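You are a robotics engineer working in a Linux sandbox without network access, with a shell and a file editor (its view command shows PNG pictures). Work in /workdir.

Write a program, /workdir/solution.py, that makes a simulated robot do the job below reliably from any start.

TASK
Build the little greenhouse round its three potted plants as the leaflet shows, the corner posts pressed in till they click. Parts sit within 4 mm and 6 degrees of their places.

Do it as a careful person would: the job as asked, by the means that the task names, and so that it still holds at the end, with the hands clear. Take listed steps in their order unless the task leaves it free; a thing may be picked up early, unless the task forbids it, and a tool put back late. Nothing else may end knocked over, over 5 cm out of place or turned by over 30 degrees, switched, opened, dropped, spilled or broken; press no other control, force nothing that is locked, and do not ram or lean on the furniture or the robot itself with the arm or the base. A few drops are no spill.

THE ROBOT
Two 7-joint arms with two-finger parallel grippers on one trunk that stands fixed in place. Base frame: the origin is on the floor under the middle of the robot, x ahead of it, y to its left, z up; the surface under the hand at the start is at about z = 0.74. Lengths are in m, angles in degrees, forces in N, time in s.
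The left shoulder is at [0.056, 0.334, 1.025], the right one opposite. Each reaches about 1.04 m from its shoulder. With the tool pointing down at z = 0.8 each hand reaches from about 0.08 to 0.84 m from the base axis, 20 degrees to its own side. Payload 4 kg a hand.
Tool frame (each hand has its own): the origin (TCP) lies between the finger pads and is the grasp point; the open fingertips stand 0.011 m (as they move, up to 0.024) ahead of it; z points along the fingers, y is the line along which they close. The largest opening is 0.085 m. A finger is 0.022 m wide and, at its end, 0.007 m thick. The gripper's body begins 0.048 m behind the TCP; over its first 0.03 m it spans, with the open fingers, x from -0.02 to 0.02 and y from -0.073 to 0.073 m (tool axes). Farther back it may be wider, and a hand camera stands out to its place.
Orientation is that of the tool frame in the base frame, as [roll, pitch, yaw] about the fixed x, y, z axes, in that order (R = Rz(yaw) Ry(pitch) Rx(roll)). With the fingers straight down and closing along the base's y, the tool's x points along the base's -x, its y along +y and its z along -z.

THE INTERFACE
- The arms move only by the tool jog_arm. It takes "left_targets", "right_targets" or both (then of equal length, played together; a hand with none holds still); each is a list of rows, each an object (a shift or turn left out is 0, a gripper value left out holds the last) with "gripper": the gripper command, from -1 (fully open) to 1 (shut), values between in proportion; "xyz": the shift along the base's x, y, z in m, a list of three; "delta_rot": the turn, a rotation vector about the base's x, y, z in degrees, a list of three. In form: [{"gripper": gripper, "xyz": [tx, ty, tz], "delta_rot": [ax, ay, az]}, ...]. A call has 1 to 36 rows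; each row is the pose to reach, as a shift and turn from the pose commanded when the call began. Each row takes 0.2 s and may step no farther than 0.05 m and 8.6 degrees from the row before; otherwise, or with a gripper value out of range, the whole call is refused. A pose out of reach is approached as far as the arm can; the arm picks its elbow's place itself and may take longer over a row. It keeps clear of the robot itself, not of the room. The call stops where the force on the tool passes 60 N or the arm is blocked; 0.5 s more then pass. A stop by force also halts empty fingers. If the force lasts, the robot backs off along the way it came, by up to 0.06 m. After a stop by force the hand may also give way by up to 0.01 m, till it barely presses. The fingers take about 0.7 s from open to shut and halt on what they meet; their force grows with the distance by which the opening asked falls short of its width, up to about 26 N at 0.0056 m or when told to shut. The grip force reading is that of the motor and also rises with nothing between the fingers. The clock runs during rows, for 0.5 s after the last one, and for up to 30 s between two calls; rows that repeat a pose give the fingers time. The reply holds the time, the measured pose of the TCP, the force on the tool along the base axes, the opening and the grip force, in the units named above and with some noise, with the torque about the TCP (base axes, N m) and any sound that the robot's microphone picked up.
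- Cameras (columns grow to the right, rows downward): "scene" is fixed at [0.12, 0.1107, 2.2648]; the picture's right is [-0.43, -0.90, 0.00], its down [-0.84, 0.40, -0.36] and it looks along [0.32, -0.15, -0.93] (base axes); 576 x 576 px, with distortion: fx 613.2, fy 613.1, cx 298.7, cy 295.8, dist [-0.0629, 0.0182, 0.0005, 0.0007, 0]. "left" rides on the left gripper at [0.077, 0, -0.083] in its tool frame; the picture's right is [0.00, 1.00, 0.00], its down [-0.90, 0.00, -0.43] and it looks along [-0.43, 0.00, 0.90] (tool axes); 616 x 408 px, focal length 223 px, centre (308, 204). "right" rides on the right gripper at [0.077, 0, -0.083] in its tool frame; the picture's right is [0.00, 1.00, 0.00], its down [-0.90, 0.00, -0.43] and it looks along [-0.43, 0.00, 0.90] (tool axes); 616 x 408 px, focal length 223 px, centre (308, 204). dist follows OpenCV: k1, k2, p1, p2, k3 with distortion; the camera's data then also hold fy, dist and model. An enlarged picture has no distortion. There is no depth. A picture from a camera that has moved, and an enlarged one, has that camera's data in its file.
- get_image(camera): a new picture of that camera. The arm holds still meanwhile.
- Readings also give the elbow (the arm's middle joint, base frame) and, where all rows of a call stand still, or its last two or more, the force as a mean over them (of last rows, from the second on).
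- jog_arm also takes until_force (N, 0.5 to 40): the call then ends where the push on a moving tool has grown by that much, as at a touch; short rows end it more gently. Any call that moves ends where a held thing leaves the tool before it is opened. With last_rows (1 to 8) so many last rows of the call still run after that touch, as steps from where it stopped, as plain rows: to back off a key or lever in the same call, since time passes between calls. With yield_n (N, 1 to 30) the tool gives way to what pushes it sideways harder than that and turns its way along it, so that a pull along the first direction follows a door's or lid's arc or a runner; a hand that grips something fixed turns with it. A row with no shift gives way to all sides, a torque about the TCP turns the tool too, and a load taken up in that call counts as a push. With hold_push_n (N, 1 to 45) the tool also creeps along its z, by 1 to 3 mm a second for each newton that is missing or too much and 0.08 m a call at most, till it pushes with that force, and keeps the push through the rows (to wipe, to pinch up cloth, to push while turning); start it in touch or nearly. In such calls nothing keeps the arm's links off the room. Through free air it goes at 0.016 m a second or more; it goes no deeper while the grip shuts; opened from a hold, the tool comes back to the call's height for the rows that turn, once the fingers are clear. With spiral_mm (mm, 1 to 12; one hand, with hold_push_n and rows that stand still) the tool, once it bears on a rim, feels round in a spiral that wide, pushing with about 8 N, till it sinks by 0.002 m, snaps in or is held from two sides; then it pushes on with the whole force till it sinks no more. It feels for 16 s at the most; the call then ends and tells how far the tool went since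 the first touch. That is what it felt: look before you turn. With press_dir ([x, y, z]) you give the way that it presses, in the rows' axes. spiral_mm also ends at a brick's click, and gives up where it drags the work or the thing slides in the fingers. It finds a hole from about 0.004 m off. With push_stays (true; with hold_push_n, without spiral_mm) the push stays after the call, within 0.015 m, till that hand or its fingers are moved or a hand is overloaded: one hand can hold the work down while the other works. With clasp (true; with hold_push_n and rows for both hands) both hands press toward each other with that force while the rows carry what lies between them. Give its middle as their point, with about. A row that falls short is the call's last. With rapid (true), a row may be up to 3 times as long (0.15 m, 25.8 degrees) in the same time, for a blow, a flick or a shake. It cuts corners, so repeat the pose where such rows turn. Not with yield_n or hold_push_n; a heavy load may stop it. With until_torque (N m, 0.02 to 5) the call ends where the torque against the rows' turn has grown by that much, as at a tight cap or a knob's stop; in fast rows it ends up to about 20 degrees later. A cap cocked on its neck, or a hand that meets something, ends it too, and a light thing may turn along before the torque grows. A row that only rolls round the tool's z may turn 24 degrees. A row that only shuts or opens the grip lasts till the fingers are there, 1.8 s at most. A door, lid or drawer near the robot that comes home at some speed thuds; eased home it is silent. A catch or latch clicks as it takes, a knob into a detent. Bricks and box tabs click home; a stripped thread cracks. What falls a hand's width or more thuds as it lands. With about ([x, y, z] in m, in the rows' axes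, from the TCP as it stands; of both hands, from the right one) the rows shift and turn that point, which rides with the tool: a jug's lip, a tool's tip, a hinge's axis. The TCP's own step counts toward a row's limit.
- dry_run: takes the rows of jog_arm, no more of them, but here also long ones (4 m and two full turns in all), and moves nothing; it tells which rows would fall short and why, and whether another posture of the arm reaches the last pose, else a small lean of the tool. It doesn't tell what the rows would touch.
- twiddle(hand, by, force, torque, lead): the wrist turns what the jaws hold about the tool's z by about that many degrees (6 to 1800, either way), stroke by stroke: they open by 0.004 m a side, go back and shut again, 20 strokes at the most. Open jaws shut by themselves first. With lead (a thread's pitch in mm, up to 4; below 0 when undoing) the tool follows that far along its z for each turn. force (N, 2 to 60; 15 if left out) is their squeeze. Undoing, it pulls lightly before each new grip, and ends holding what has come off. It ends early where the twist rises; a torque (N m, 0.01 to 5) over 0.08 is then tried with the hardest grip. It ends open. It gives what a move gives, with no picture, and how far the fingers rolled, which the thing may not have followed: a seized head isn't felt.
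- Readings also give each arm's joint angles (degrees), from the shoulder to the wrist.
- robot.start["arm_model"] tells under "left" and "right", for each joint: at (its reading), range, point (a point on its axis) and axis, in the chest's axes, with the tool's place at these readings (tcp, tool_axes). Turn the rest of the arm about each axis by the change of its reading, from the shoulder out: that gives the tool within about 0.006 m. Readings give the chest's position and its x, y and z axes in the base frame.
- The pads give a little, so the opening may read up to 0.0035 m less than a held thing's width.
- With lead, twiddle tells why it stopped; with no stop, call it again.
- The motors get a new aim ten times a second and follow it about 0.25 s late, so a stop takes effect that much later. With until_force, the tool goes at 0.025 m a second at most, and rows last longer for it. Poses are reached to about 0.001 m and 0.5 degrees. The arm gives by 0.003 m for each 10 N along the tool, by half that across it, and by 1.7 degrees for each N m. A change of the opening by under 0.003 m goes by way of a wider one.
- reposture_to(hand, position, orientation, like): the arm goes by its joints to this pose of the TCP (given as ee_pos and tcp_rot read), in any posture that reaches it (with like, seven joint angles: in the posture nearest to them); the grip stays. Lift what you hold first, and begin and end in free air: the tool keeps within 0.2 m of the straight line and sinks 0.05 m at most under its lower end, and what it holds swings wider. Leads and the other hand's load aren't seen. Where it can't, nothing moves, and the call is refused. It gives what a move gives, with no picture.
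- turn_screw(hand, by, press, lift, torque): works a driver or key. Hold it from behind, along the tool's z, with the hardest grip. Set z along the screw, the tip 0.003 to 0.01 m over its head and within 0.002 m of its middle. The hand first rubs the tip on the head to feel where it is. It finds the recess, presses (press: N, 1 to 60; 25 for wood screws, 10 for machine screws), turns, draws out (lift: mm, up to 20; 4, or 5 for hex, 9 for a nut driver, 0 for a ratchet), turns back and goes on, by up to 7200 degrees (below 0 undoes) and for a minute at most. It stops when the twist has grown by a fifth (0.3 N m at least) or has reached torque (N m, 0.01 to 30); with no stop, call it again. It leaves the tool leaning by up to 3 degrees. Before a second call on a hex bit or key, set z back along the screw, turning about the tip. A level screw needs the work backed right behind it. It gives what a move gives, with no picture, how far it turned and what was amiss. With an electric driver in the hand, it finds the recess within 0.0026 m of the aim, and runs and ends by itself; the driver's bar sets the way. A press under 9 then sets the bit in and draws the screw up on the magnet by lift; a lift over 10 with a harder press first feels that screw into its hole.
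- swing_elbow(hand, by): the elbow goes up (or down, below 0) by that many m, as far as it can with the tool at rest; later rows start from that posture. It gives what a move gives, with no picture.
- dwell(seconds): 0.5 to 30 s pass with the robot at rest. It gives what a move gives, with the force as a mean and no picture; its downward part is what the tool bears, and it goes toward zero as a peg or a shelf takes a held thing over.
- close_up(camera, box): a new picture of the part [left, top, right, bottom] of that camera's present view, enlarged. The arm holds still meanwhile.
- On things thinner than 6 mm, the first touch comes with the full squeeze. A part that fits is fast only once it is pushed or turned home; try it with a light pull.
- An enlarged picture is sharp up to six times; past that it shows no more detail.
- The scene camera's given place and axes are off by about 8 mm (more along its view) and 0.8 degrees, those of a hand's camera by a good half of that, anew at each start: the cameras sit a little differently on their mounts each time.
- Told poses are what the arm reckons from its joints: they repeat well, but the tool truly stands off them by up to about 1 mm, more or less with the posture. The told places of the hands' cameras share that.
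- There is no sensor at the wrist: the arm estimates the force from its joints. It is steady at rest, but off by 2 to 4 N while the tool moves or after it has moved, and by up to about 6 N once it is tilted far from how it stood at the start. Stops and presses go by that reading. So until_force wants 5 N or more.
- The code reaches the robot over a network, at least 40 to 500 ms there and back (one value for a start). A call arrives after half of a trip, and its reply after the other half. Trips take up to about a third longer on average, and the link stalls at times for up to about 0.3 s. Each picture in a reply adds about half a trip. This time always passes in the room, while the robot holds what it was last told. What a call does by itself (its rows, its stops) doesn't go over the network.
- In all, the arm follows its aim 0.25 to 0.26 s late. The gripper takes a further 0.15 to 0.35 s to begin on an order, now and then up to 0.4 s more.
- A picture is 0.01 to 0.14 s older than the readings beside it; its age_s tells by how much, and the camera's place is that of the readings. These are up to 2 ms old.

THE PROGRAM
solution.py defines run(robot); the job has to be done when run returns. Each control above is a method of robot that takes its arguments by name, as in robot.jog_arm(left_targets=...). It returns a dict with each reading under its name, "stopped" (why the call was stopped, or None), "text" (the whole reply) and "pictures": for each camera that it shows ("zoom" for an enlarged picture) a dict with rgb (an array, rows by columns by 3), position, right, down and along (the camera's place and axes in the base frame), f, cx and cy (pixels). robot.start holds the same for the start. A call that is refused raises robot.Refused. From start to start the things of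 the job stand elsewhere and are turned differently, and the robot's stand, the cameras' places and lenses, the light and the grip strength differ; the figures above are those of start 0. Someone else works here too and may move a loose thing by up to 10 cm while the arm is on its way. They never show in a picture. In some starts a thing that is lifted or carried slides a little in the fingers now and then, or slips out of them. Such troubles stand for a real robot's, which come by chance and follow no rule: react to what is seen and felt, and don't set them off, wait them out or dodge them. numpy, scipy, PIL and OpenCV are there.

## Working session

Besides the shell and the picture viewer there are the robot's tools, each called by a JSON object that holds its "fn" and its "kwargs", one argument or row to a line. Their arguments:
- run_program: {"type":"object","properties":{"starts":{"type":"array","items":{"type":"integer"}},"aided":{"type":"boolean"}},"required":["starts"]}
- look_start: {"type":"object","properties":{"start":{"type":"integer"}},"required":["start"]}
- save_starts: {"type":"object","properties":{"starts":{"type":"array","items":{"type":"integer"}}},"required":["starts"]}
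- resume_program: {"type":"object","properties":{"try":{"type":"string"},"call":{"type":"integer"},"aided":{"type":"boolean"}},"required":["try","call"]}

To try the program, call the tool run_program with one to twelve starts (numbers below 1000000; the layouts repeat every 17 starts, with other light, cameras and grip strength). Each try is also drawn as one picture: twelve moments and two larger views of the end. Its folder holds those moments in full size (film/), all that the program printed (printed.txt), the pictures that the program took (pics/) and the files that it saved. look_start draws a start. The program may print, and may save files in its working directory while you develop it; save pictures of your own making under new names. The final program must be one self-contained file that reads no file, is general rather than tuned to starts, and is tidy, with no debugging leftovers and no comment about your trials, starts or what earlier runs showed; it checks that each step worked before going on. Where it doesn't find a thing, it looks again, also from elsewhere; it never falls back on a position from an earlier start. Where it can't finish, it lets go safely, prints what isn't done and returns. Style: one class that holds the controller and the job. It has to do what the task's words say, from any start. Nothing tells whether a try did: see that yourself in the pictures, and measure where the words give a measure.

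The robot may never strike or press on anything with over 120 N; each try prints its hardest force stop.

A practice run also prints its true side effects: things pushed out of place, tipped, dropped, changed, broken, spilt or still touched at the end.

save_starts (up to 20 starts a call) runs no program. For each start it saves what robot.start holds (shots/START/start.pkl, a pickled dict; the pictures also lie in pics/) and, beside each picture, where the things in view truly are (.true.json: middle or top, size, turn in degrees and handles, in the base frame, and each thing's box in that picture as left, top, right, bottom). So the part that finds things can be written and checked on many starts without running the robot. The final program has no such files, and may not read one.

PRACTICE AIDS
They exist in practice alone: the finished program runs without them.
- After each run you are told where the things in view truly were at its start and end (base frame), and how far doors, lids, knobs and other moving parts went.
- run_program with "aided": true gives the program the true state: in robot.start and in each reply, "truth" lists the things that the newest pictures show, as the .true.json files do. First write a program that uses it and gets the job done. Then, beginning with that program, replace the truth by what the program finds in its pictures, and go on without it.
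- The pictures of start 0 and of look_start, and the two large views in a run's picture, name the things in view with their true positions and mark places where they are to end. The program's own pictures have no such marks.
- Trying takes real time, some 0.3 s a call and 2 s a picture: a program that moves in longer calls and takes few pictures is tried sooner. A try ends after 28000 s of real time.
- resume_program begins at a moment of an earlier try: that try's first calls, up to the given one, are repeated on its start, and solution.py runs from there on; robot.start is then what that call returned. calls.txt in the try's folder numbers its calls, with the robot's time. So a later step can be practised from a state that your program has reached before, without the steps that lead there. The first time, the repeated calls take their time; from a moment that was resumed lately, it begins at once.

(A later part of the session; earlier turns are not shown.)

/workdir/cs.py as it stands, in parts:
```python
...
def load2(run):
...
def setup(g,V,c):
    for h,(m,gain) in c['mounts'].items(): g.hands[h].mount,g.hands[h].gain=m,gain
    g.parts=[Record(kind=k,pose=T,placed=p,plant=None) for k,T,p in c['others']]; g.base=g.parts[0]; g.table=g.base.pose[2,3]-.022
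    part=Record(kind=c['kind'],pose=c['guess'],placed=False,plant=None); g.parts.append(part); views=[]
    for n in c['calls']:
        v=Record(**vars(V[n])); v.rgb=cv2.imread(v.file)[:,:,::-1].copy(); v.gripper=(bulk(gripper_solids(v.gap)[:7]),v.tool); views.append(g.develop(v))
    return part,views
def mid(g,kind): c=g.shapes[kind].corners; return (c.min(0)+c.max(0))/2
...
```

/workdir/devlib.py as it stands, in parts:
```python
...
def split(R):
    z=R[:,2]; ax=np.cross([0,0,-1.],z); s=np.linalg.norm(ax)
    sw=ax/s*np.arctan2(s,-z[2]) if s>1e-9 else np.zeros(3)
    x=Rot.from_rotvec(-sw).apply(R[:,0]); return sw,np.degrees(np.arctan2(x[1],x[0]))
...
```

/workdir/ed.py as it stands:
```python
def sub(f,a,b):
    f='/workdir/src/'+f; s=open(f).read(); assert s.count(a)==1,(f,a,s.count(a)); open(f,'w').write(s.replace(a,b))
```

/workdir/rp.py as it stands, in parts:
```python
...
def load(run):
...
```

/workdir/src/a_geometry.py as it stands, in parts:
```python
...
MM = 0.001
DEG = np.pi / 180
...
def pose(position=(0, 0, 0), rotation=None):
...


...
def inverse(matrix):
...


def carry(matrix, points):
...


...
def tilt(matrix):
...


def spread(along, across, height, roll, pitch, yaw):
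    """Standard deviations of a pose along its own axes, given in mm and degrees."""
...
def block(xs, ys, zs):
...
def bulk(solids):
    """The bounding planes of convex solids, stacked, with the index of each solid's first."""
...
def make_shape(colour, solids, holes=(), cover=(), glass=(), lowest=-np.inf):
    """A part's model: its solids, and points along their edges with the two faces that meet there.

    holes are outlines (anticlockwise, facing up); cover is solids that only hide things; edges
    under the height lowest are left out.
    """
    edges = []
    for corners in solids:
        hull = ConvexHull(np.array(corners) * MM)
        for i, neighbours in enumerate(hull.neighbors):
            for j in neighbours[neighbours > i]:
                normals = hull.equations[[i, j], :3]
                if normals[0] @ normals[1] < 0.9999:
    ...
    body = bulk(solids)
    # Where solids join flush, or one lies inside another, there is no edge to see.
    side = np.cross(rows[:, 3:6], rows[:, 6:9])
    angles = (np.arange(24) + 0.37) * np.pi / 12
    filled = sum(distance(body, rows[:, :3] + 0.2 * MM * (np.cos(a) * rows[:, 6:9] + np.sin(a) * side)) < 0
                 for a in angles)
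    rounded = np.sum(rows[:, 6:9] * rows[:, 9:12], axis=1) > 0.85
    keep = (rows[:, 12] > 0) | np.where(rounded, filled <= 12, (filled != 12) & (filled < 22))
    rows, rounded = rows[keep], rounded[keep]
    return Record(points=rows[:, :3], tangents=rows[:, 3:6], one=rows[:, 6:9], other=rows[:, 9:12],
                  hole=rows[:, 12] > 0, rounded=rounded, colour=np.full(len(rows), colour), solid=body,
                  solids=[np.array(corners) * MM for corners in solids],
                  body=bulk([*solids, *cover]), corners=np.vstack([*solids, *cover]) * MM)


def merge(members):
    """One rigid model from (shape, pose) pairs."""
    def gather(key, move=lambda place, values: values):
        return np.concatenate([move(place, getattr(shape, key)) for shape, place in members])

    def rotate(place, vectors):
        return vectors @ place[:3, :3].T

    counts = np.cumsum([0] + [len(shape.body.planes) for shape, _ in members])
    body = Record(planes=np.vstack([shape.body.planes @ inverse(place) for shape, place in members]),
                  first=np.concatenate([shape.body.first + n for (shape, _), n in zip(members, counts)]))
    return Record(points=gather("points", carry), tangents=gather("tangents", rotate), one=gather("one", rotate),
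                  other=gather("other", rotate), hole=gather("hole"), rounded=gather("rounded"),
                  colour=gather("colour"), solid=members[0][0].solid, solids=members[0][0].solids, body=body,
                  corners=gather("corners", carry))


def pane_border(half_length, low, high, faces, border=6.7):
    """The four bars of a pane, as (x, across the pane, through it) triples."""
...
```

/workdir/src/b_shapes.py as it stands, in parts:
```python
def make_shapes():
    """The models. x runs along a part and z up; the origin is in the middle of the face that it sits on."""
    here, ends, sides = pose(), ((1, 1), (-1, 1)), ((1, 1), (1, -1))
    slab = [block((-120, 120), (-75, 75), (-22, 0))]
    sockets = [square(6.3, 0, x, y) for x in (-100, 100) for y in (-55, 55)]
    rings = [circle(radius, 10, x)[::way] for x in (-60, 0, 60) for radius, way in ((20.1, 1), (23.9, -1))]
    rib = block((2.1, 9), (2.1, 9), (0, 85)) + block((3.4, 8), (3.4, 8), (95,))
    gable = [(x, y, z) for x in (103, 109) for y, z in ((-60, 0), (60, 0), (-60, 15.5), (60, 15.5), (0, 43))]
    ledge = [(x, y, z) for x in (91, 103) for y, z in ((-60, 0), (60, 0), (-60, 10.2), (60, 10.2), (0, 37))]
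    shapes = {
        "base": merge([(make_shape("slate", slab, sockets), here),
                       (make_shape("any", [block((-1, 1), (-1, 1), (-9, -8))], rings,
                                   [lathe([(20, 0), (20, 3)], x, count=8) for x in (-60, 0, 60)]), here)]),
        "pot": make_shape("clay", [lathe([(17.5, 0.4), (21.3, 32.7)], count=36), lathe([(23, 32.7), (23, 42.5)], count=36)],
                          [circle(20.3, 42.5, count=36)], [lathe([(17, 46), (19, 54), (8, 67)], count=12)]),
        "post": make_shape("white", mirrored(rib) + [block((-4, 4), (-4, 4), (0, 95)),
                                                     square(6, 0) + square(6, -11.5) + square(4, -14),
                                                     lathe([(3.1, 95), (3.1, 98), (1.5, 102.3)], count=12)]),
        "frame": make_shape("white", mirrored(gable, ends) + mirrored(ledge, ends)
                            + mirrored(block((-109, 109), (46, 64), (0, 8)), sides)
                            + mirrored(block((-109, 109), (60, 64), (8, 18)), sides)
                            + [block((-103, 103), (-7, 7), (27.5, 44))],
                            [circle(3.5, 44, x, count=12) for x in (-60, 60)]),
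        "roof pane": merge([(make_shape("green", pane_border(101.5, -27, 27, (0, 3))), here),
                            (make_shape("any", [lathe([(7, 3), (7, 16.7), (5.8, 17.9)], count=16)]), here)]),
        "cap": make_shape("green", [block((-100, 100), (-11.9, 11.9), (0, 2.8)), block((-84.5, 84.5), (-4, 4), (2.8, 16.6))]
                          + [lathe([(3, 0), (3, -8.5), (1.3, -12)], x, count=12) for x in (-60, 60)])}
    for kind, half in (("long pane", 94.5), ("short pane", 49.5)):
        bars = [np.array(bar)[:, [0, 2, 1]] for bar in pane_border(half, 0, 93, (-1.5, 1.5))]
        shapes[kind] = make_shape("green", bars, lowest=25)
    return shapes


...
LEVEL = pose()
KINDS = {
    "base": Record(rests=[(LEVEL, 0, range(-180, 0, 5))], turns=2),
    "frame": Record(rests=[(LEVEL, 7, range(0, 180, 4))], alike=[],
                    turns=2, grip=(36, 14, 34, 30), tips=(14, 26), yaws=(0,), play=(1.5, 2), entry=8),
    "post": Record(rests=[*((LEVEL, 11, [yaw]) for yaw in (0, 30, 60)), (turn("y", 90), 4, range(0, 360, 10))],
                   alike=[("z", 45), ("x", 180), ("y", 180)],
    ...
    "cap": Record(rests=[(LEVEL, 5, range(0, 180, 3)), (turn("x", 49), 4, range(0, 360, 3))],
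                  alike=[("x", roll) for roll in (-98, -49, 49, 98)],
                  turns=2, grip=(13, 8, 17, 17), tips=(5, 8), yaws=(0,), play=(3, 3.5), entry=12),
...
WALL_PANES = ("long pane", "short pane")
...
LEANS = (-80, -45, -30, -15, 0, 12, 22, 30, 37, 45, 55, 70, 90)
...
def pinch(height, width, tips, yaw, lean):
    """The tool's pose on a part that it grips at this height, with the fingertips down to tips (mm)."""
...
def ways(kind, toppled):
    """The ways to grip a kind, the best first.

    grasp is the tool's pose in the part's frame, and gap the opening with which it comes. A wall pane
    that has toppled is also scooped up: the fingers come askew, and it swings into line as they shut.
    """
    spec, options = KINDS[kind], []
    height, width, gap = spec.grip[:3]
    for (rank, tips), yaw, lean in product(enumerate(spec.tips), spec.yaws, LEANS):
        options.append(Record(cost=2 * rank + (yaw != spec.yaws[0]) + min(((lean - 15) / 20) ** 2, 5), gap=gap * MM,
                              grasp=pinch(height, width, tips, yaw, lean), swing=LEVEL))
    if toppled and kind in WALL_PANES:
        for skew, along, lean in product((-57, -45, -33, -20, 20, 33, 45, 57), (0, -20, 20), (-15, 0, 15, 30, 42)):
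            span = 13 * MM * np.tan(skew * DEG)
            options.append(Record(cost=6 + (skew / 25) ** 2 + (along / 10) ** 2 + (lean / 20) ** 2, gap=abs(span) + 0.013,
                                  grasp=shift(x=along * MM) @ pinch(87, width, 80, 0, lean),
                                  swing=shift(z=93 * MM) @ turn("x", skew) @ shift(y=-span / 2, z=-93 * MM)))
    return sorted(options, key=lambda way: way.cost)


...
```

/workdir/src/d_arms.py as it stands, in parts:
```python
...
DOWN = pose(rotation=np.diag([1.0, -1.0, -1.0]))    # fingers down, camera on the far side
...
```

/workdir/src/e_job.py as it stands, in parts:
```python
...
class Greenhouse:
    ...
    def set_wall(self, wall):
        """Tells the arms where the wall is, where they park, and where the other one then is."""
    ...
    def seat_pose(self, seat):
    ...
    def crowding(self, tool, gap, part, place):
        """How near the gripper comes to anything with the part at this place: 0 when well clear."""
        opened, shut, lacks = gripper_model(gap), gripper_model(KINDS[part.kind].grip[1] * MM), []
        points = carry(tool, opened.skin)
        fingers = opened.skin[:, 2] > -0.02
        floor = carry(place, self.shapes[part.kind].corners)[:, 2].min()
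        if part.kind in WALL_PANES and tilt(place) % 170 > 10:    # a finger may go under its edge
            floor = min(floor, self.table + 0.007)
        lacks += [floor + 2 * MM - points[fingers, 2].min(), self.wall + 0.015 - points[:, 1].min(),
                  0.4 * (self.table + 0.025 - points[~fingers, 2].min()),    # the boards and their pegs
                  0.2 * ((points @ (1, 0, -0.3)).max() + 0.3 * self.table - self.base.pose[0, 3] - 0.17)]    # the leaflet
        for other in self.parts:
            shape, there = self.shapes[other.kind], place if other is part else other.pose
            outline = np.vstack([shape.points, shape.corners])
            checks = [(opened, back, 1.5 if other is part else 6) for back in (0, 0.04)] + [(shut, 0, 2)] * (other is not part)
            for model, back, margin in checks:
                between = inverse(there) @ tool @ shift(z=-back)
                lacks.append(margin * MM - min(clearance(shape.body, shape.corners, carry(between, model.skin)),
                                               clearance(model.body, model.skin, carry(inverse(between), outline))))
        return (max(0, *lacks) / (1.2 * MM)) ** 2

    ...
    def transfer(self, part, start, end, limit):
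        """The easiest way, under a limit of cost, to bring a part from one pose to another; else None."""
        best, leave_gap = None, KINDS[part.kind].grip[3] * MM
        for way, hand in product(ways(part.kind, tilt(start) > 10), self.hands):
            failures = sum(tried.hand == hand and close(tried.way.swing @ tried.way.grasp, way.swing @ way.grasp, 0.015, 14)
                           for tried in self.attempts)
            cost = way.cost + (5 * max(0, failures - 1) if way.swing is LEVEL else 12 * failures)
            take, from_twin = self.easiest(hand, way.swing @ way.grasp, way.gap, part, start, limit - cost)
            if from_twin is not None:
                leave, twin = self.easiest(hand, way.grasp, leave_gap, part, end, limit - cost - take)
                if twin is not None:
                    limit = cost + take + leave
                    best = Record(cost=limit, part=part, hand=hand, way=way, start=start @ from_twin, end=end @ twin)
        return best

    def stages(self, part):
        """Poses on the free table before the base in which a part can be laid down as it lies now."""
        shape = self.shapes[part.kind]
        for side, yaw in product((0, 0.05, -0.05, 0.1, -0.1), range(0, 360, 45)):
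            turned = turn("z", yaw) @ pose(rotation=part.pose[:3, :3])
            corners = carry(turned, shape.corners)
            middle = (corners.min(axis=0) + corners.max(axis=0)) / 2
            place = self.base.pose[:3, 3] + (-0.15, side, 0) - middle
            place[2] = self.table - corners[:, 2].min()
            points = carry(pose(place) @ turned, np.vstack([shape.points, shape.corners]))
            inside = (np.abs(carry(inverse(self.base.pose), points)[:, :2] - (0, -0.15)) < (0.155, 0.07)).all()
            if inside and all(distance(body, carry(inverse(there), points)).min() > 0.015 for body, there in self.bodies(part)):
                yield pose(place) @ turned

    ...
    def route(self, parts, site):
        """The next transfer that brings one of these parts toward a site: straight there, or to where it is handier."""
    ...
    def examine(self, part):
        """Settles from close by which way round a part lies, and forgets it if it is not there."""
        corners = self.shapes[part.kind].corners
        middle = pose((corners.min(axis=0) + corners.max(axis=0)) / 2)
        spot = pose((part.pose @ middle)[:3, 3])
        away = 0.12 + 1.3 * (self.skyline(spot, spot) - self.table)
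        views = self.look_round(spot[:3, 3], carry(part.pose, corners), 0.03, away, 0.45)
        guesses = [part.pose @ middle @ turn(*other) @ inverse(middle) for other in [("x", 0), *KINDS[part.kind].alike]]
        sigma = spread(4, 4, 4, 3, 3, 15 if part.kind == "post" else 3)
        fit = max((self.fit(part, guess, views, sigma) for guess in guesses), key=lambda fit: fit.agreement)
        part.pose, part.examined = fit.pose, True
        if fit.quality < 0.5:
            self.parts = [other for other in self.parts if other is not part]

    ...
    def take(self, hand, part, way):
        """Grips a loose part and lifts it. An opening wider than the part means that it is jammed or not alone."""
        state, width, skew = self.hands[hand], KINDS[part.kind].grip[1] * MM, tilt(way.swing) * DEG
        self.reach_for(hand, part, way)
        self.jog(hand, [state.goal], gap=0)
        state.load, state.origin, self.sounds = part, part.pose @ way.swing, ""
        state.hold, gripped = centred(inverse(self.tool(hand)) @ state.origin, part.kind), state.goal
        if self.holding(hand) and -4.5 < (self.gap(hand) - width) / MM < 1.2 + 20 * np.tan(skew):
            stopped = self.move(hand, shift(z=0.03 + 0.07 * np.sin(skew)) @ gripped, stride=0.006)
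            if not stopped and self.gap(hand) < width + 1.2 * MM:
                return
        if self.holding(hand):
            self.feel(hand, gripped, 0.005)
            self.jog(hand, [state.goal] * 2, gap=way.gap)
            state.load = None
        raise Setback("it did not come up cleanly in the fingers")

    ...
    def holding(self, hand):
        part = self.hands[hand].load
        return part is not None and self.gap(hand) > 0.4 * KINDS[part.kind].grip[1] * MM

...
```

```bash
cd /workdir && python3 - <<'E'
from ed import sub
A,B,E='a_geometry.py','b_shapes.py','e_job.py'
sub(A,'''    holes are outlines (anticlockwise, facing up); cover is solids that only hide things; edges
    under the height lowest are left out.''','''    holes are outlines (anticlockwise, facing up); cover is solids that only hide things; glass is
    points that are only in the way; edges under the height lowest are left out.''')
sub(A,'''    rows, rounded = rows[keep], rounded[keep]
''','''    rows, rounded, corners = rows[keep], rounded[keep], np.vstack([*solids, *cover]) * MM
''')
sub(A,'''                  solids=[np.array(corners) * MM for corners in solids],
                  body=bulk([*solids, *cover]), corners=np.vstack([*solids, *cover]) * MM)''','''                  solids=[np.array(solid) * MM for solid in solids], body=bulk([*solids, *cover]), corners=corners,
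                  skin=np.vstack([rows[:, :3], corners, np.reshape(glass, (-1, 3)) * MM]))''')
sub(A,'''corners=gather("corners", carry))''','''corners=gather("corners", carry), skin=gather("skin", carry))''')
sub(B,'''        "roof pane": merge([(make_shape("green", pane_border(101.5, -27, 27, (0, 3))), here),''','''        "roof pane": merge([(make_shape("green", pane_border(101.5, -27, 27, (0, 3)), glass=skylight), here),''')
sub(B,'''    shapes = {
''','''    skylight = block(range(-90, 91, 10), range(-15, 16, 10), [1.5])
    shapes = {
''')
sub(B,'''make_shape("green", bars, lowest=25)''','''make_shape("green", bars, glass=block(np.arange(-half, half, 9), [0], range(0, 90, 9)), lowest=25)''')
sub(B,'''alike=[("x", roll) for roll in (-98, -49, 49, 98)],''','''alike=[("x", roll) for roll in range(15, 360, 15)],''')
sub(B,'''    grasp is the tool's pose in the part's frame, and gap the opening with which it comes. A wall pane
    that has toppled is also scooped up: the fingers come askew, and it swings into line as they shut.
    """
    spec, options = KINDS[kind], []
    height, width, gap = spec.grip[:3]
    for (rank, tips), yaw, lean in product(enumerate(spec.tips), spec.yaws, LEANS):
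        options.append(Record(cost=2 * rank + (yaw != spec.yaws[0]) + min(((lean - 15) / 20) ** 2, 5), gap=gap * MM,
                              grasp=pinch(height, width, tips, yaw, lean), swing=LEVEL))
    if toppled and kind in WALL_PANES:
        for skew, along, lean in product((-57, -45, -33, -20, 20, 33, 45, 57), (0, -20, 20), (-15, 0, 15, 30, 42)):
            span = 13 * MM * np.tan(skew * DEG)
            options.append(Record(cost=6 + (skew / 25) ** 2 + (along / 10) ** 2 + (lean / 20) ** 2, gap=abs(span) + 0.013,''','''    grasp is the tool's pose in the part's frame, and gap the opening with which it comes. What has toppled
    may lie close to other things, so a narrow opening is tried too. A wall pane is then also scooped up:
    the fingers come askew, and it swings into line as they shut.
    """
    spec, options = KINDS[kind], []
    height, width, wide = spec.grip[:3]
    for (rank, tips), yaw, lean, gap in product(enumerate(spec.tips), spec.yaws, LEANS, (wide, width + 7)[:1 + toppled]):
        options.append(Record(cost=2 * rank + (yaw != spec.yaws[0]) + min(((lean - 15) / 20) ** 2, 5) + 4 * (gap < wide),
                              gap=gap * MM, grasp=pinch(height, width, tips, yaw, lean), swing=LEVEL))
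    if toppled and kind in WALL_PANES:
        alongs = (0, -20, 20, -42, 42, -64, 64) if kind == "long pane" else (0, -20, 20)
        for skew, along, lean in product((-57, -45, -33, -20, 20, 33, 45, 57), alongs, (-15, 0, 15, 30, 42)):
            span = 13 * MM * np.tan(skew * DEG)
            options.append(Record(cost=6 + (skew / 25) ** 2 + abs(along) / 6 + (lean / 20) ** 2, gap=abs(span) + 0.013,''')
sub(E,'''            outline = np.vstack([shape.points, shape.corners])
''','')
sub(E,'carry(inverse(between), outline)','carry(inverse(between), shape.skin)')
sub(E,'np.vstack([shape.points, shape.corners]))','shape.skin)')
sub(E,'''ways(part.kind, tilt(start) > 10)''','''ways(part.kind, bool(tilt(start) > 10))''')
sub(E,'''        sigma = spread(4, 4, 4, 3, 3, 15 if part.kind == "post" else 3)''','''        sigma = spread(4, 5, 5, 4, 3, 15 if part.kind == "post" else 3)''')
sub(E,'''        """Grips a loose part and lifts it. An opening wider than the part means that it is jammed or not alone."""''','''        """Grips a loose part and lifts it. If the opening is not its width, it is askew, jammed or not alone."""''')
sub(E,'''        if self.holding(hand) and -4.5 < (self.gap(hand) - width) / MM < 1.2 + 20 * np.tan(skew):''','''        if -2.4 < (self.gap(hand) - width) / MM < 1.2 + 20 * np.tan(skew):''')
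sub(E,'''            if not stopped and self.gap(hand) < width + 1.2 * MM:''','''            if not stopped and -2.4 < (self.gap(hand) - width) / MM < 1.2:''')
sub(E,'''        part = self.hands[hand].load
        return part is not None and self.gap(hand) > 0.4 * KINDS[part.kind].grip[1] * MM''','''        return self.hands[hand].load is not None and self.gap(hand) > 0.5 * MM''')
E
cat > t65.py <<'E'
# plans for fallen parts
from cs import *
def world(i):
    run,c=pickle.load(open('v/fallen.pkl','rb'))[i]
    g,V,C,log=load2(run); part,views=setup(g,V,c); g.set_wall(g.base.pose[1,3]-.625)
    for v in views: v.lenience=.45
    g.look_round=lambda *a: views; g.examine(part)
    for p in g.parts:
        if p.placed and p.kind!='base':
            s=min([s for s in g.seats if s.kind==p.kind],key=lambda s:np.linalg.norm((g.seat_pose(s)-p.pose)[:3,3])); s.part=p
    seat=[s for s in g.seats if s.kind==part.kind and not s.part][0]
    return run,c,g,part,seat
def one(i):
    run,c,g,p,seat=world(i); t=time.time()
    if not any(q is p for q in g.parts): return f'{i} {run} {p.kind} ghost'
    r=g.route([p],g.seat_pose(seat)); m=carry(p.pose,mid(g,p.kind))-g.base.pose[:3,3]
    return f"{i} {run} {p.kind} {m.round(3)} t{tilt(p.pose):.0f} "+(f"{r.hand} {r.cost:.0f} gap {r.way.gap*1000:.0f} skew {tilt(r.way.swing):.0f} lean {tilt(r.way.grasp@DOWN):.0f} x {r.way.grasp[0,3]*1000:.0f} tool {tilt(r.start@r.way.swing@r.way.grasp@DOWN):.0f} crowd {g.crowding(r.start@r.way.swing@r.way.grasp,r.way.gap,p,r.start):.0f} {'' if r.final else 'STAGE'}" if r else 'NONE')+f" {time.time()-t:.0f}s"
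if __name__=='__main__':
    from multiprocessing import Pool
    for r in Pool(2).imap(one,[int(a) for a in sys.argv[1:]] or range(len(pickle.load(open('v/fallen.pkl','rb'))))): print(r,flush=True)
E
timeout 570 python3 t65.py
```

```text
0 016_start200 post [ 0.169  0.205 -0.012] t90 NONE 4s
1 016_start200 post ghost
2 016_start201 post [ 0.118  0.055 -0.012] t90 NONE 19s
3 016_start201 post [ 0.086  0.034 -0.012] t90 NONE 28s
4 016_start202 post [0.101 0.293 0.045] t39 left 7 gap 36 skew 0 lean 22 x -4 tool 18 crowd 0  0s
5 016_start202 post ghost
6 016_start203 post [ 0.037 -0.151  0.005] t99 right 19 gap 36 skew 0 lean 70 x -22 tool 29 crowd 3  10s
7 016_start203 post [ 0.176  0.383 -0.002] t103 NONE 8s
8 016_start203 post [0.055 0.04  0.011] t90 NONE 43s
9 016_start205 pot [-0.103 -0.06   0.001] t80 left 33 gap 53 skew 0 lean 80 x 9 tool 30 crowd 21 STAGE 107s
10 016_start205 pot [-0.166 -0.114  0.001] t79 right 13 gap 53 skew 0 lean 55 x -7 tool 24 crowd 0  18s
11 016_start205 post [ 0.084  0.172 -0.003] t90 right 15 gap 36 skew 0 lean 45 x 15 tool 45 crowd 5  5s
12 016_start205 post [-0.048 -0.148  0.005] t100 right 18 gap 36 skew 0 lean 70 x -22 tool 30 crowd 0  6s
13 016_start207 pot [-0.138 -0.272  0.01 ] t79 left 28 gap 53 skew 0 lean 37 x -6 tool 48 crowd 17  18s
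14 016_start207 post [ 0.055 -0.155  0.004] t99 right 16 gap 36 skew 0 lean 70 x -22 tool 29 crowd 0  7s
15 016_start207 post [-0.097 -0.091 -0.012] t90 right 16 gap 25 skew 0 lean 55 x -19 tool 35 crowd 2  8s
16 017_start208 long pane [0.01  0.283 0.015] t104 right 21 gap 33 skew 57 lean 15 x -5 tool 48 crowd 2  2s
17 017_start209 cap [-0.145  0.167 -0.003] t118 NONE 1s
18 017_start210 post [ 0.181  0.323 -0.009] t94 NONE 8s
19 017_start212 long pane [-0.157  0.009 -0.01 ] t92 left 19 gap 33 skew 57 lean 15 x -15 tool 38 crowd 1  4s
20 017_start213 cap [-0.109  0.248  0.004] t123 NONE 2s
21 017_start214 post [-0.043 -0.13   0.009] t104 right 19 gap 36 skew 0 lean 70 x -22 tool 34 crowd 0  6s
22 017_start214 frame [ 0.119 -0.17   0.009] t177 NONE 0s
23 017_start215 post [ 0.09   0.032 -0.012] t90 NONE 43s
24 017_start217 long pane [0.044 0.308 0.008] t89 left 11 gap 26 skew 45 lean 0 x 0 tool 46 crowd 0  2s
25 017_start218 short pane [-0.054  0.261  0.011] t90 NONE 2s
26 017_start219 short pane [0.044 0.222 0.037] t90 NONE 2s
27 019_start220 long pane [ 0.102  0.054 -0.005] t103 NONE 6s
28 019_start221 short pane [-0.113  0.127 -0.005] t81 left 11 gap 26 skew 45 lean 15 x -5 tool 43 crowd 0  2s
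29 019_start225 long pane [-0.008  0.201  0.011] t90 right 11 gap 26 skew 45 lean 0 x 0 tool 45 crowd 0  2s
30 019_start226 long pane [0.037 0.215 0.029] t24 left 14 gap 18 skew 20 lean 0 x 42 tool 4 crowd 0  2s
31 019_start226 long pane [-0.111  0.055 -0.007] t103 NONE 5s
32 019_start227 long pane [ 0.12  -0.139 -0.013] t91 NONE 6s
33 020_start231 cap [-0.203  0.168 -0.012] t50 left 22 gap 17 skew 0 lean 22 x -8 tool 53 crowd 13  2s
34 021_start240 short pane [-0.008  0.199  0.031] t90 left 15 gap 18 skew 20 lean 42 x -14 tool 45 crowd 0  2s
35 021_start241 short pane [-0.005  0.163  0.025] t84 right 22 gap 10 skew 0 lean 45 x 7 tool 59 crowd 3  2s
36 021_start242 short pane ghost
37 021_start242 short pane [-0.03   0.161  0.008] t90 left 15 gap 21 skew 33 lean 15 x -25 tool 56 crowd 0  3s
38 021_start243 long pane [0.057 0.188 0.084] t43 left 1 gap 20 skew 0 lean 22 x 2 tool 21 crowd 0  1s
39 021_start244 long pane [-0.04   0.138  0.015] t143 left 15 gap 18 skew 20 lean 15 x -47 tool 23 crowd 0  4s
40 021_start245 post [ 0.101  0.091 -0.012] t90 right 36 gap 25 skew 0 lean 45 x 15 tool 45 crowd 22  16s
41 021_start245 post ghost
42 024_start305 cap [-0.13   0.262  0.001] t18 left 3 gap 17 skew 0 lean 30 x -10 tool 35 crowd 0  0s
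```

```bash
cd /workdir && python3 - <<'E'
import glob,re,numpy as np
first=[];second=[]
for f in glob.glob('runs/01[2-9]*/dev.txt')+glob.glob('runs/02*/dev.txt'):
    L=open(f).read().split('\n')
    for i,l in enumerate(L):
        if l.startswith('    site q'):
            q=float(l.split()[2]); (second if L[i-1].startswith('    site q') else first).append((q,f[5:-8],i))
for X in(first,second): print(len(X),sorted(X)[:12])
E
timeout 500 python3 t9.py | cut -c1-260
```

```text
1999 [(0.41, '012_start41', 138), (0.44, '015_start104', 135), (0.46, '015_start107', 133), (0.46, '017_start211', 149), (0.48, '020_start231', 140), (0.49, '015_start101', 134), (0.49, '015_start112', 138), (0.51, '013_start67', 160), (0.57, '013_start53', 136), (0.57, '017_start213', 144), (0.57, '020_start236', 60), (0.58, '013_start63', 47)]
585 [(0.0, '012_start35', 176), (0.0, '012_start35', 179), (0.0, '012_start35', 182), (0.0, '012_start36', 187), (0.0, '012_start36', 190), (0.0, '012_start41', 174), (0.0, '012_start41', 177), (0.0, '012_start46', 175), (0.0, '012_start46', 178), (0.59, '015_start101', 170), (0.61, '013_start67', 178), (0.61, '015_start129', 208)]
0 [ 0.675 -0.015] 5s far wall pane L8(45) y-90>-90 t45>45;
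1 [ 0.625 -0.015] 5s potted white ghost plant R7(45) y86>90 t35>45; near roof pane R11(30) y-153>27 t30>15;
2 [ 0.575 -0.015] 4s 
3 [0.625 0.085] 4s 
4 [ 0.625 -0.015] 4s 
5 [0.575 0.085] 4s near roof pane R11(30) y-143>27 t30>15;
6 [0.625 0.085] 4s 
7 [ 0.625 -0.015] 4s 
8 [ 0.675 -0.015] 5s far wall pane L8(45) y-90>-90 t45>45;
9 [ 0.625 -0.015] 4s 
10 [0.625 0.085] 41s potted ruby houseleek R8(90) y-88>-43 t11>11 STAGE [0.454 0.004 0.757]; potted ruby houseleek R6(45) y-42>0 t35>45; near roof pane R2(22) y-28>-28 t22>22 STAGE [0.475 0.035 0.74 ]; ridge cap L7(12) y-72>-90 t49>12;
11 [0.575 0.085] 30s potted ruby houseleek R8(90) y-96>-51 t9>9 STAGE [0.408 0.158 0.758]; potted ruby houseleek R6(45) y-52>0 t36>45;
12 [ 0.675 -0.015] 63s potted golden sedum R8(90) y-99>-54 t10>10 STAGE [ 0.509 -0.091  0.757]; potted golden sedum R7(45) y-54>60 t35>45; far wall pane L8(45) y-90>-90 t45>45;
13 [0.575 0.035] 4s 
14 [0.625 0.135] 4s 
15 [0.675 0.085] 4s roof frame R9(30) y90>90 t30>30;
16 [0.675 0.085] 4s roof frame R18(30) y86>90 t30>30;
```

```bash
cd /workdir && ls && cat build.sh && wc -l src/*.py && cat restail.py
```

```text
bak
build.sh
cal0.py
cal4_cam.pkl
cal4_tcp.pkl
chk.py
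cs.py
devlib.py
devtail.py
droptail.py
droptail2.txt
ed.py
exptail.py
geo1.py
geo2.py
kin.py
lay.py
mkdrop.sh
mont.py
pic.py
pic2.py
pics
rep.py
restail.py
rp.py
runs
shots
solution.py
src
start0
t1.py
t10.py
t11.py
t12.py
t13.py
t14.py
t15.py
t16.py
t17.py
t18.py
t19.py
t2.py
t20.py
t21.py
t22.py
t23.py
t24.py
t25.py
t26.py
t27.py
t28.py
t29.py
t3.py
t30.py
t31.py
t32.py
t33.py
t34.py
t35.py
t36.py
t37.py
t38.py
t39.py
t4.py
t40.py
t41.py
t42.py
t43.py
t44.py
t45.py
t46.py
t47.py
t48.py
t49.py
t5.py
t50.py
t51.py
t52.py
t53.py
t54.py
t55.py
t6.py
t60.py
t61.py
t62.py
t63.py
t64.py
t65.py
t7.py
t8.py
t9.py
t_body.py
v
vt.py
#!/bin/bash
cd /workdir; if [ "$1" = final ]; then cat src/*.py > solution.py; else cat src/*.py ${1:-devtail.py} > solution.py; fi
python3 -c "import ast;ast.parse(open('solution.py').read())"
  211 src/a_geometry.py
  153 src/b_shapes.py
  303 src/c_vision.py
  105 src/d_arms.py
  777 src/e_job.py
 1549 total


# ---- dev
import pickle,time,builtins
_out=open('dev.txt','w')
def dprint(*a): builtins.print(*a,file=_out,flush=True)
class Rec:
    def __init__(s,robot): s._r=robot; s.start=robot.start; s.Refused=robot.Refused; s.log=[]; s.t0=time.time()
    def __getattr__(s,name):
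        def call(**kw):
            try: r=getattr(s._r,name)(**kw)
            except s.Refused as e: s.log.append((name,kw,str(e))); dprint('  REFUSED',name,e); raise
            s.log.append((name,kw,{**r,'pictures':{k:{a:b for a,b in p.items() if a!='rgb'} for k,p in r['pictures'].items()}}))
            x=[l for l in r['text'].split('\n') if not l.startswith(('left_','right_','chest','time_s')) and 'joints allow' not in l and 'stops so far' not in l] if name!='close_up' else []
            if x or name not in('jog_arm','close_up'): dprint(f'  #{len(s.log)} t={r.get("time_s")}',name,x)
            return r
        return call
    def save(s): pickle.dump((s.start,s.log),open('log.pkl','wb')); dprint('real time',round(time.time()-s.t0))
_K={'potted ruby houseleek':'pot','potted white ghost plant':'pot','potted golden sedum':'pot','long wall pane':'long pane','short wall pane':'short pane','roof frame':'frame','roof pane':'roof pane','ridge cap':'cap','corner post':'post','slate base':'base'}
np.set_printoptions(precision=1,suppress=True,linewidth=200)
_S=np.array([1000]*3+[57.3]*3)
_fit_pose=fit_pose
_fits=[]
def fit_pose(shape,guess,views,sigma,blockers=()):
    f=_fit_pose(shape,guess,views,sigma,blockers); f.guess=guess; _fits.append(f); del _fits[:-12]; return f
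class Dev(Greenhouse):
    def tag(s): return f'#{len(s.robot.log)} t={s.reading["time_s"]:.0f}'
    def find_wall(s): super().find_wall(); dprint(s.tag(),'survey wall',s.wall)
    def examine(s,part):
        before=part.pose
        try: super().examine(part)
        finally:
            n=len(s.robot.log); V=[i+1 for i in range(n) if s.robot.log[i][0]=='close_up'][-3:]
            s.robot.cases.append(dict(who='examine',kind=part.kind,guess=before,calls=V,others=[(p.kind,p.pose,p.placed) for p in s.parts if p is not part],mounts={h:(x.mount,x.gain) for h,x in s.hands.items()}))
            dprint(s.tag(),'survey examine',part.kind,[(round(tilt(f.pose)),round(f.quality*100),round(f.agreement*100)) for f in _fits[-1-len(KINDS[part.kind].alike):]],s.err(part,Record(truth=[t for i in V for t in s.robot.log[i-1][2].get('truth') or []])))
    def look(s,hand,points,margin=.015,lenience=.45):
        v=super().look(hand,points,margin,lenience); v.call=len(s.robot.log); v.truth=s.robot.log[-1][2].get('truth'); v.track=offset(s.hands[hand].goal,v.tool)*_S; return v
    def err(s,part,view):
        T=view.truth or []
        if isinstance(T,dict): T=[t for x in T.values() for t in x]
        c=s.shapes[part.kind].corners; m=carry(part.pose,(c.min(0)+c.max(0))/2)
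        t=min([t for t in T if _K.get(t['name'])==part.kind],key=lambda t:np.linalg.norm(m-t['centre']),default=None)
        if not t: return ''
        per=360/KINDS[part.kind].turns
        return f"err {(m-t['centre'])*1000} yaw {(heading(part.pose)-t['yaw']+per/2)%per-per/2 if part.kind!='pot' else 0:.1f} tilt {tilt(part.pose):.1f}/{t['tilt']}"
    def measure(s,part,views,sigma,yaws=(0,)):
        before=part.pose; who=sys._getframe(1).f_code.co_name
        s.robot.cases.append(dict(who=who,kind=part.kind,guess=before,sigma=sigma,yaws=yaws,calls=[v.call for v in views],others=[(p.kind,p.pose,p.placed) for p in s.parts if p is not part],mounts={h:(x.mount,x.gain) for h,x in s.hands.items()}))
        try: super().measure(part,views,sigma,yaws)
        finally: dprint(f'  {who} #{views[-1].call} n{len(views)} q {max(f.quality for f in _fits[-len(yaws):]):.2f} step {offset(before,part.pose)*_S} {s.err(part,views[-1])} track {views[-1].track}')
    def measure_hold(s,views):
        view=views[0]; st=s.hands[view.hand]; part=st.load; before=part.pose
        for f in _fits[-len(views):]: dprint(f'    site q {f.quality:.2f} {offset(f.guess,f.pose)*_S}')
        s.robot.cases.append(dict(who='aim',kind=part.kind,guess=before,sigma=None,yaws=None,calls=[v.call for v in views],cameras=[v.camera for v in views],others=[(p.kind,p.pose,p.placed) for p in s.parts if p is not part],mounts={h:(x.mount,x.gain) for h,x in s.hands.items()}))
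        try: super().measure_hold(views)
        finally: dprint(f'  aim #{view.call} n{len(views)} q {max(f.quality for f in _fits[-7:]):.2f} step {offset(before,part.pose)*_S} {s.err(part,view)} track {view.track} qs',[round(f.agreement*100) for f in _fits[-7:]])
    def plan(s,seat):
        p=super().plan(seat); dprint(f'{s.tag()} {seat.name}: {p.hand} cost {p.cost:.1f} lean {tilt(p.way.grasp@DOWN):.0f} yaw {swing_and_yaw(p.start@p.way.swing@p.way.grasp)[1]:.0f}>{swing_and_yaw(p.end@p.way.grasp)[1]:.0f}{f" SKEW {tilt(p.way.swing):.0f}" if tilt(p.way.swing)>1 else ""} from {p.start[:3,3]*1000} {"" if p.final else "STAGE"}'); return p
    def take(s,hand,part,way):
        try: super().take(hand,part,way)
        finally:
            if tilt(way.swing)>1: dprint('  SCOOP',[(r[hand+'_finger_gap'],r[hand+'_wrist_force'],r['stopped']) for n,k,r in s.robot.log[-5:] if n=='jog_arm' and isinstance(r,dict)])
    def sight(s,hand,seat,points):
        s.seen=super().sight(hand,seat,points); return s.seen
    def inspect(s,hand,seat,part,place):
        try: super().inspect(hand,seat,part,place)
        finally:
            m=pose(s.shapes[part.kind].corners.mean(0)); V=s.seen[0]
            dprint(f'  inspect #{V[0].call} {part.kind} n{len(V)} q',[round(f.quality*100) for f in _fits[-2:]],'a',[round(f.agreement*100) for f in _fits[-2:]],'off',offset(s.seen[1]@place@m,part.pose@m)*_S,s.err(part,V[0]))
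    def press(s,hand,home,kind):
        r=super().press(hand,home,kind); dprint(f'    rest {(s.tool(hand)-home)[:3,3]*1000} F {s.reading[hand+"_wrist_force"]} {s.sounds} {"" if r else "FAILED"}'); return r
    def survey(s):
        super().survey(); dprint(s.tag(),'survey',' '.join(f'{p.kind}{(p.pose[:3,3]*1000).round().astype(int)}' for p in s.parts if not p.placed))
    def recover(s,seat): dprint(s.tag(),"SETBACK",sys.exc_info()[1]); super().recover(seat)
import sys
def run(robot):
    now=robot.start
    robot=Rec(robot); robot.cases=[]
    start,_=pickle.load(open('/workdir/runs/023_start305/log.pkl','rb')); C=pickle.load(open('/workdir/runs/023_start305/cases.pkl','rb'))[-1]
    robot.start=start
    g=Dev(robot); g.set_wall(-0.535)
    g.reading=robot.dwell(seconds=0.5)
    for h,x in g.hands.items(): x.mount,x.gain=C['mounts'][h]; x.goal=g.tool(h)
    g.parts=[Record(kind=k,pose=p,placed=True,plant=None,examined=False) for k,p,pl in C['others']]
    g.base=g.parts[0]; g.table=g.base.pose[2,3]-0.022
    for s in g.seats[:-1]: s.part=True
    global PATIENCE; PATIENCE=2
    try: g.build()
    finally: robot.save(); pickle.dump(robot.cases,open('cases.pkl','wb'))
```

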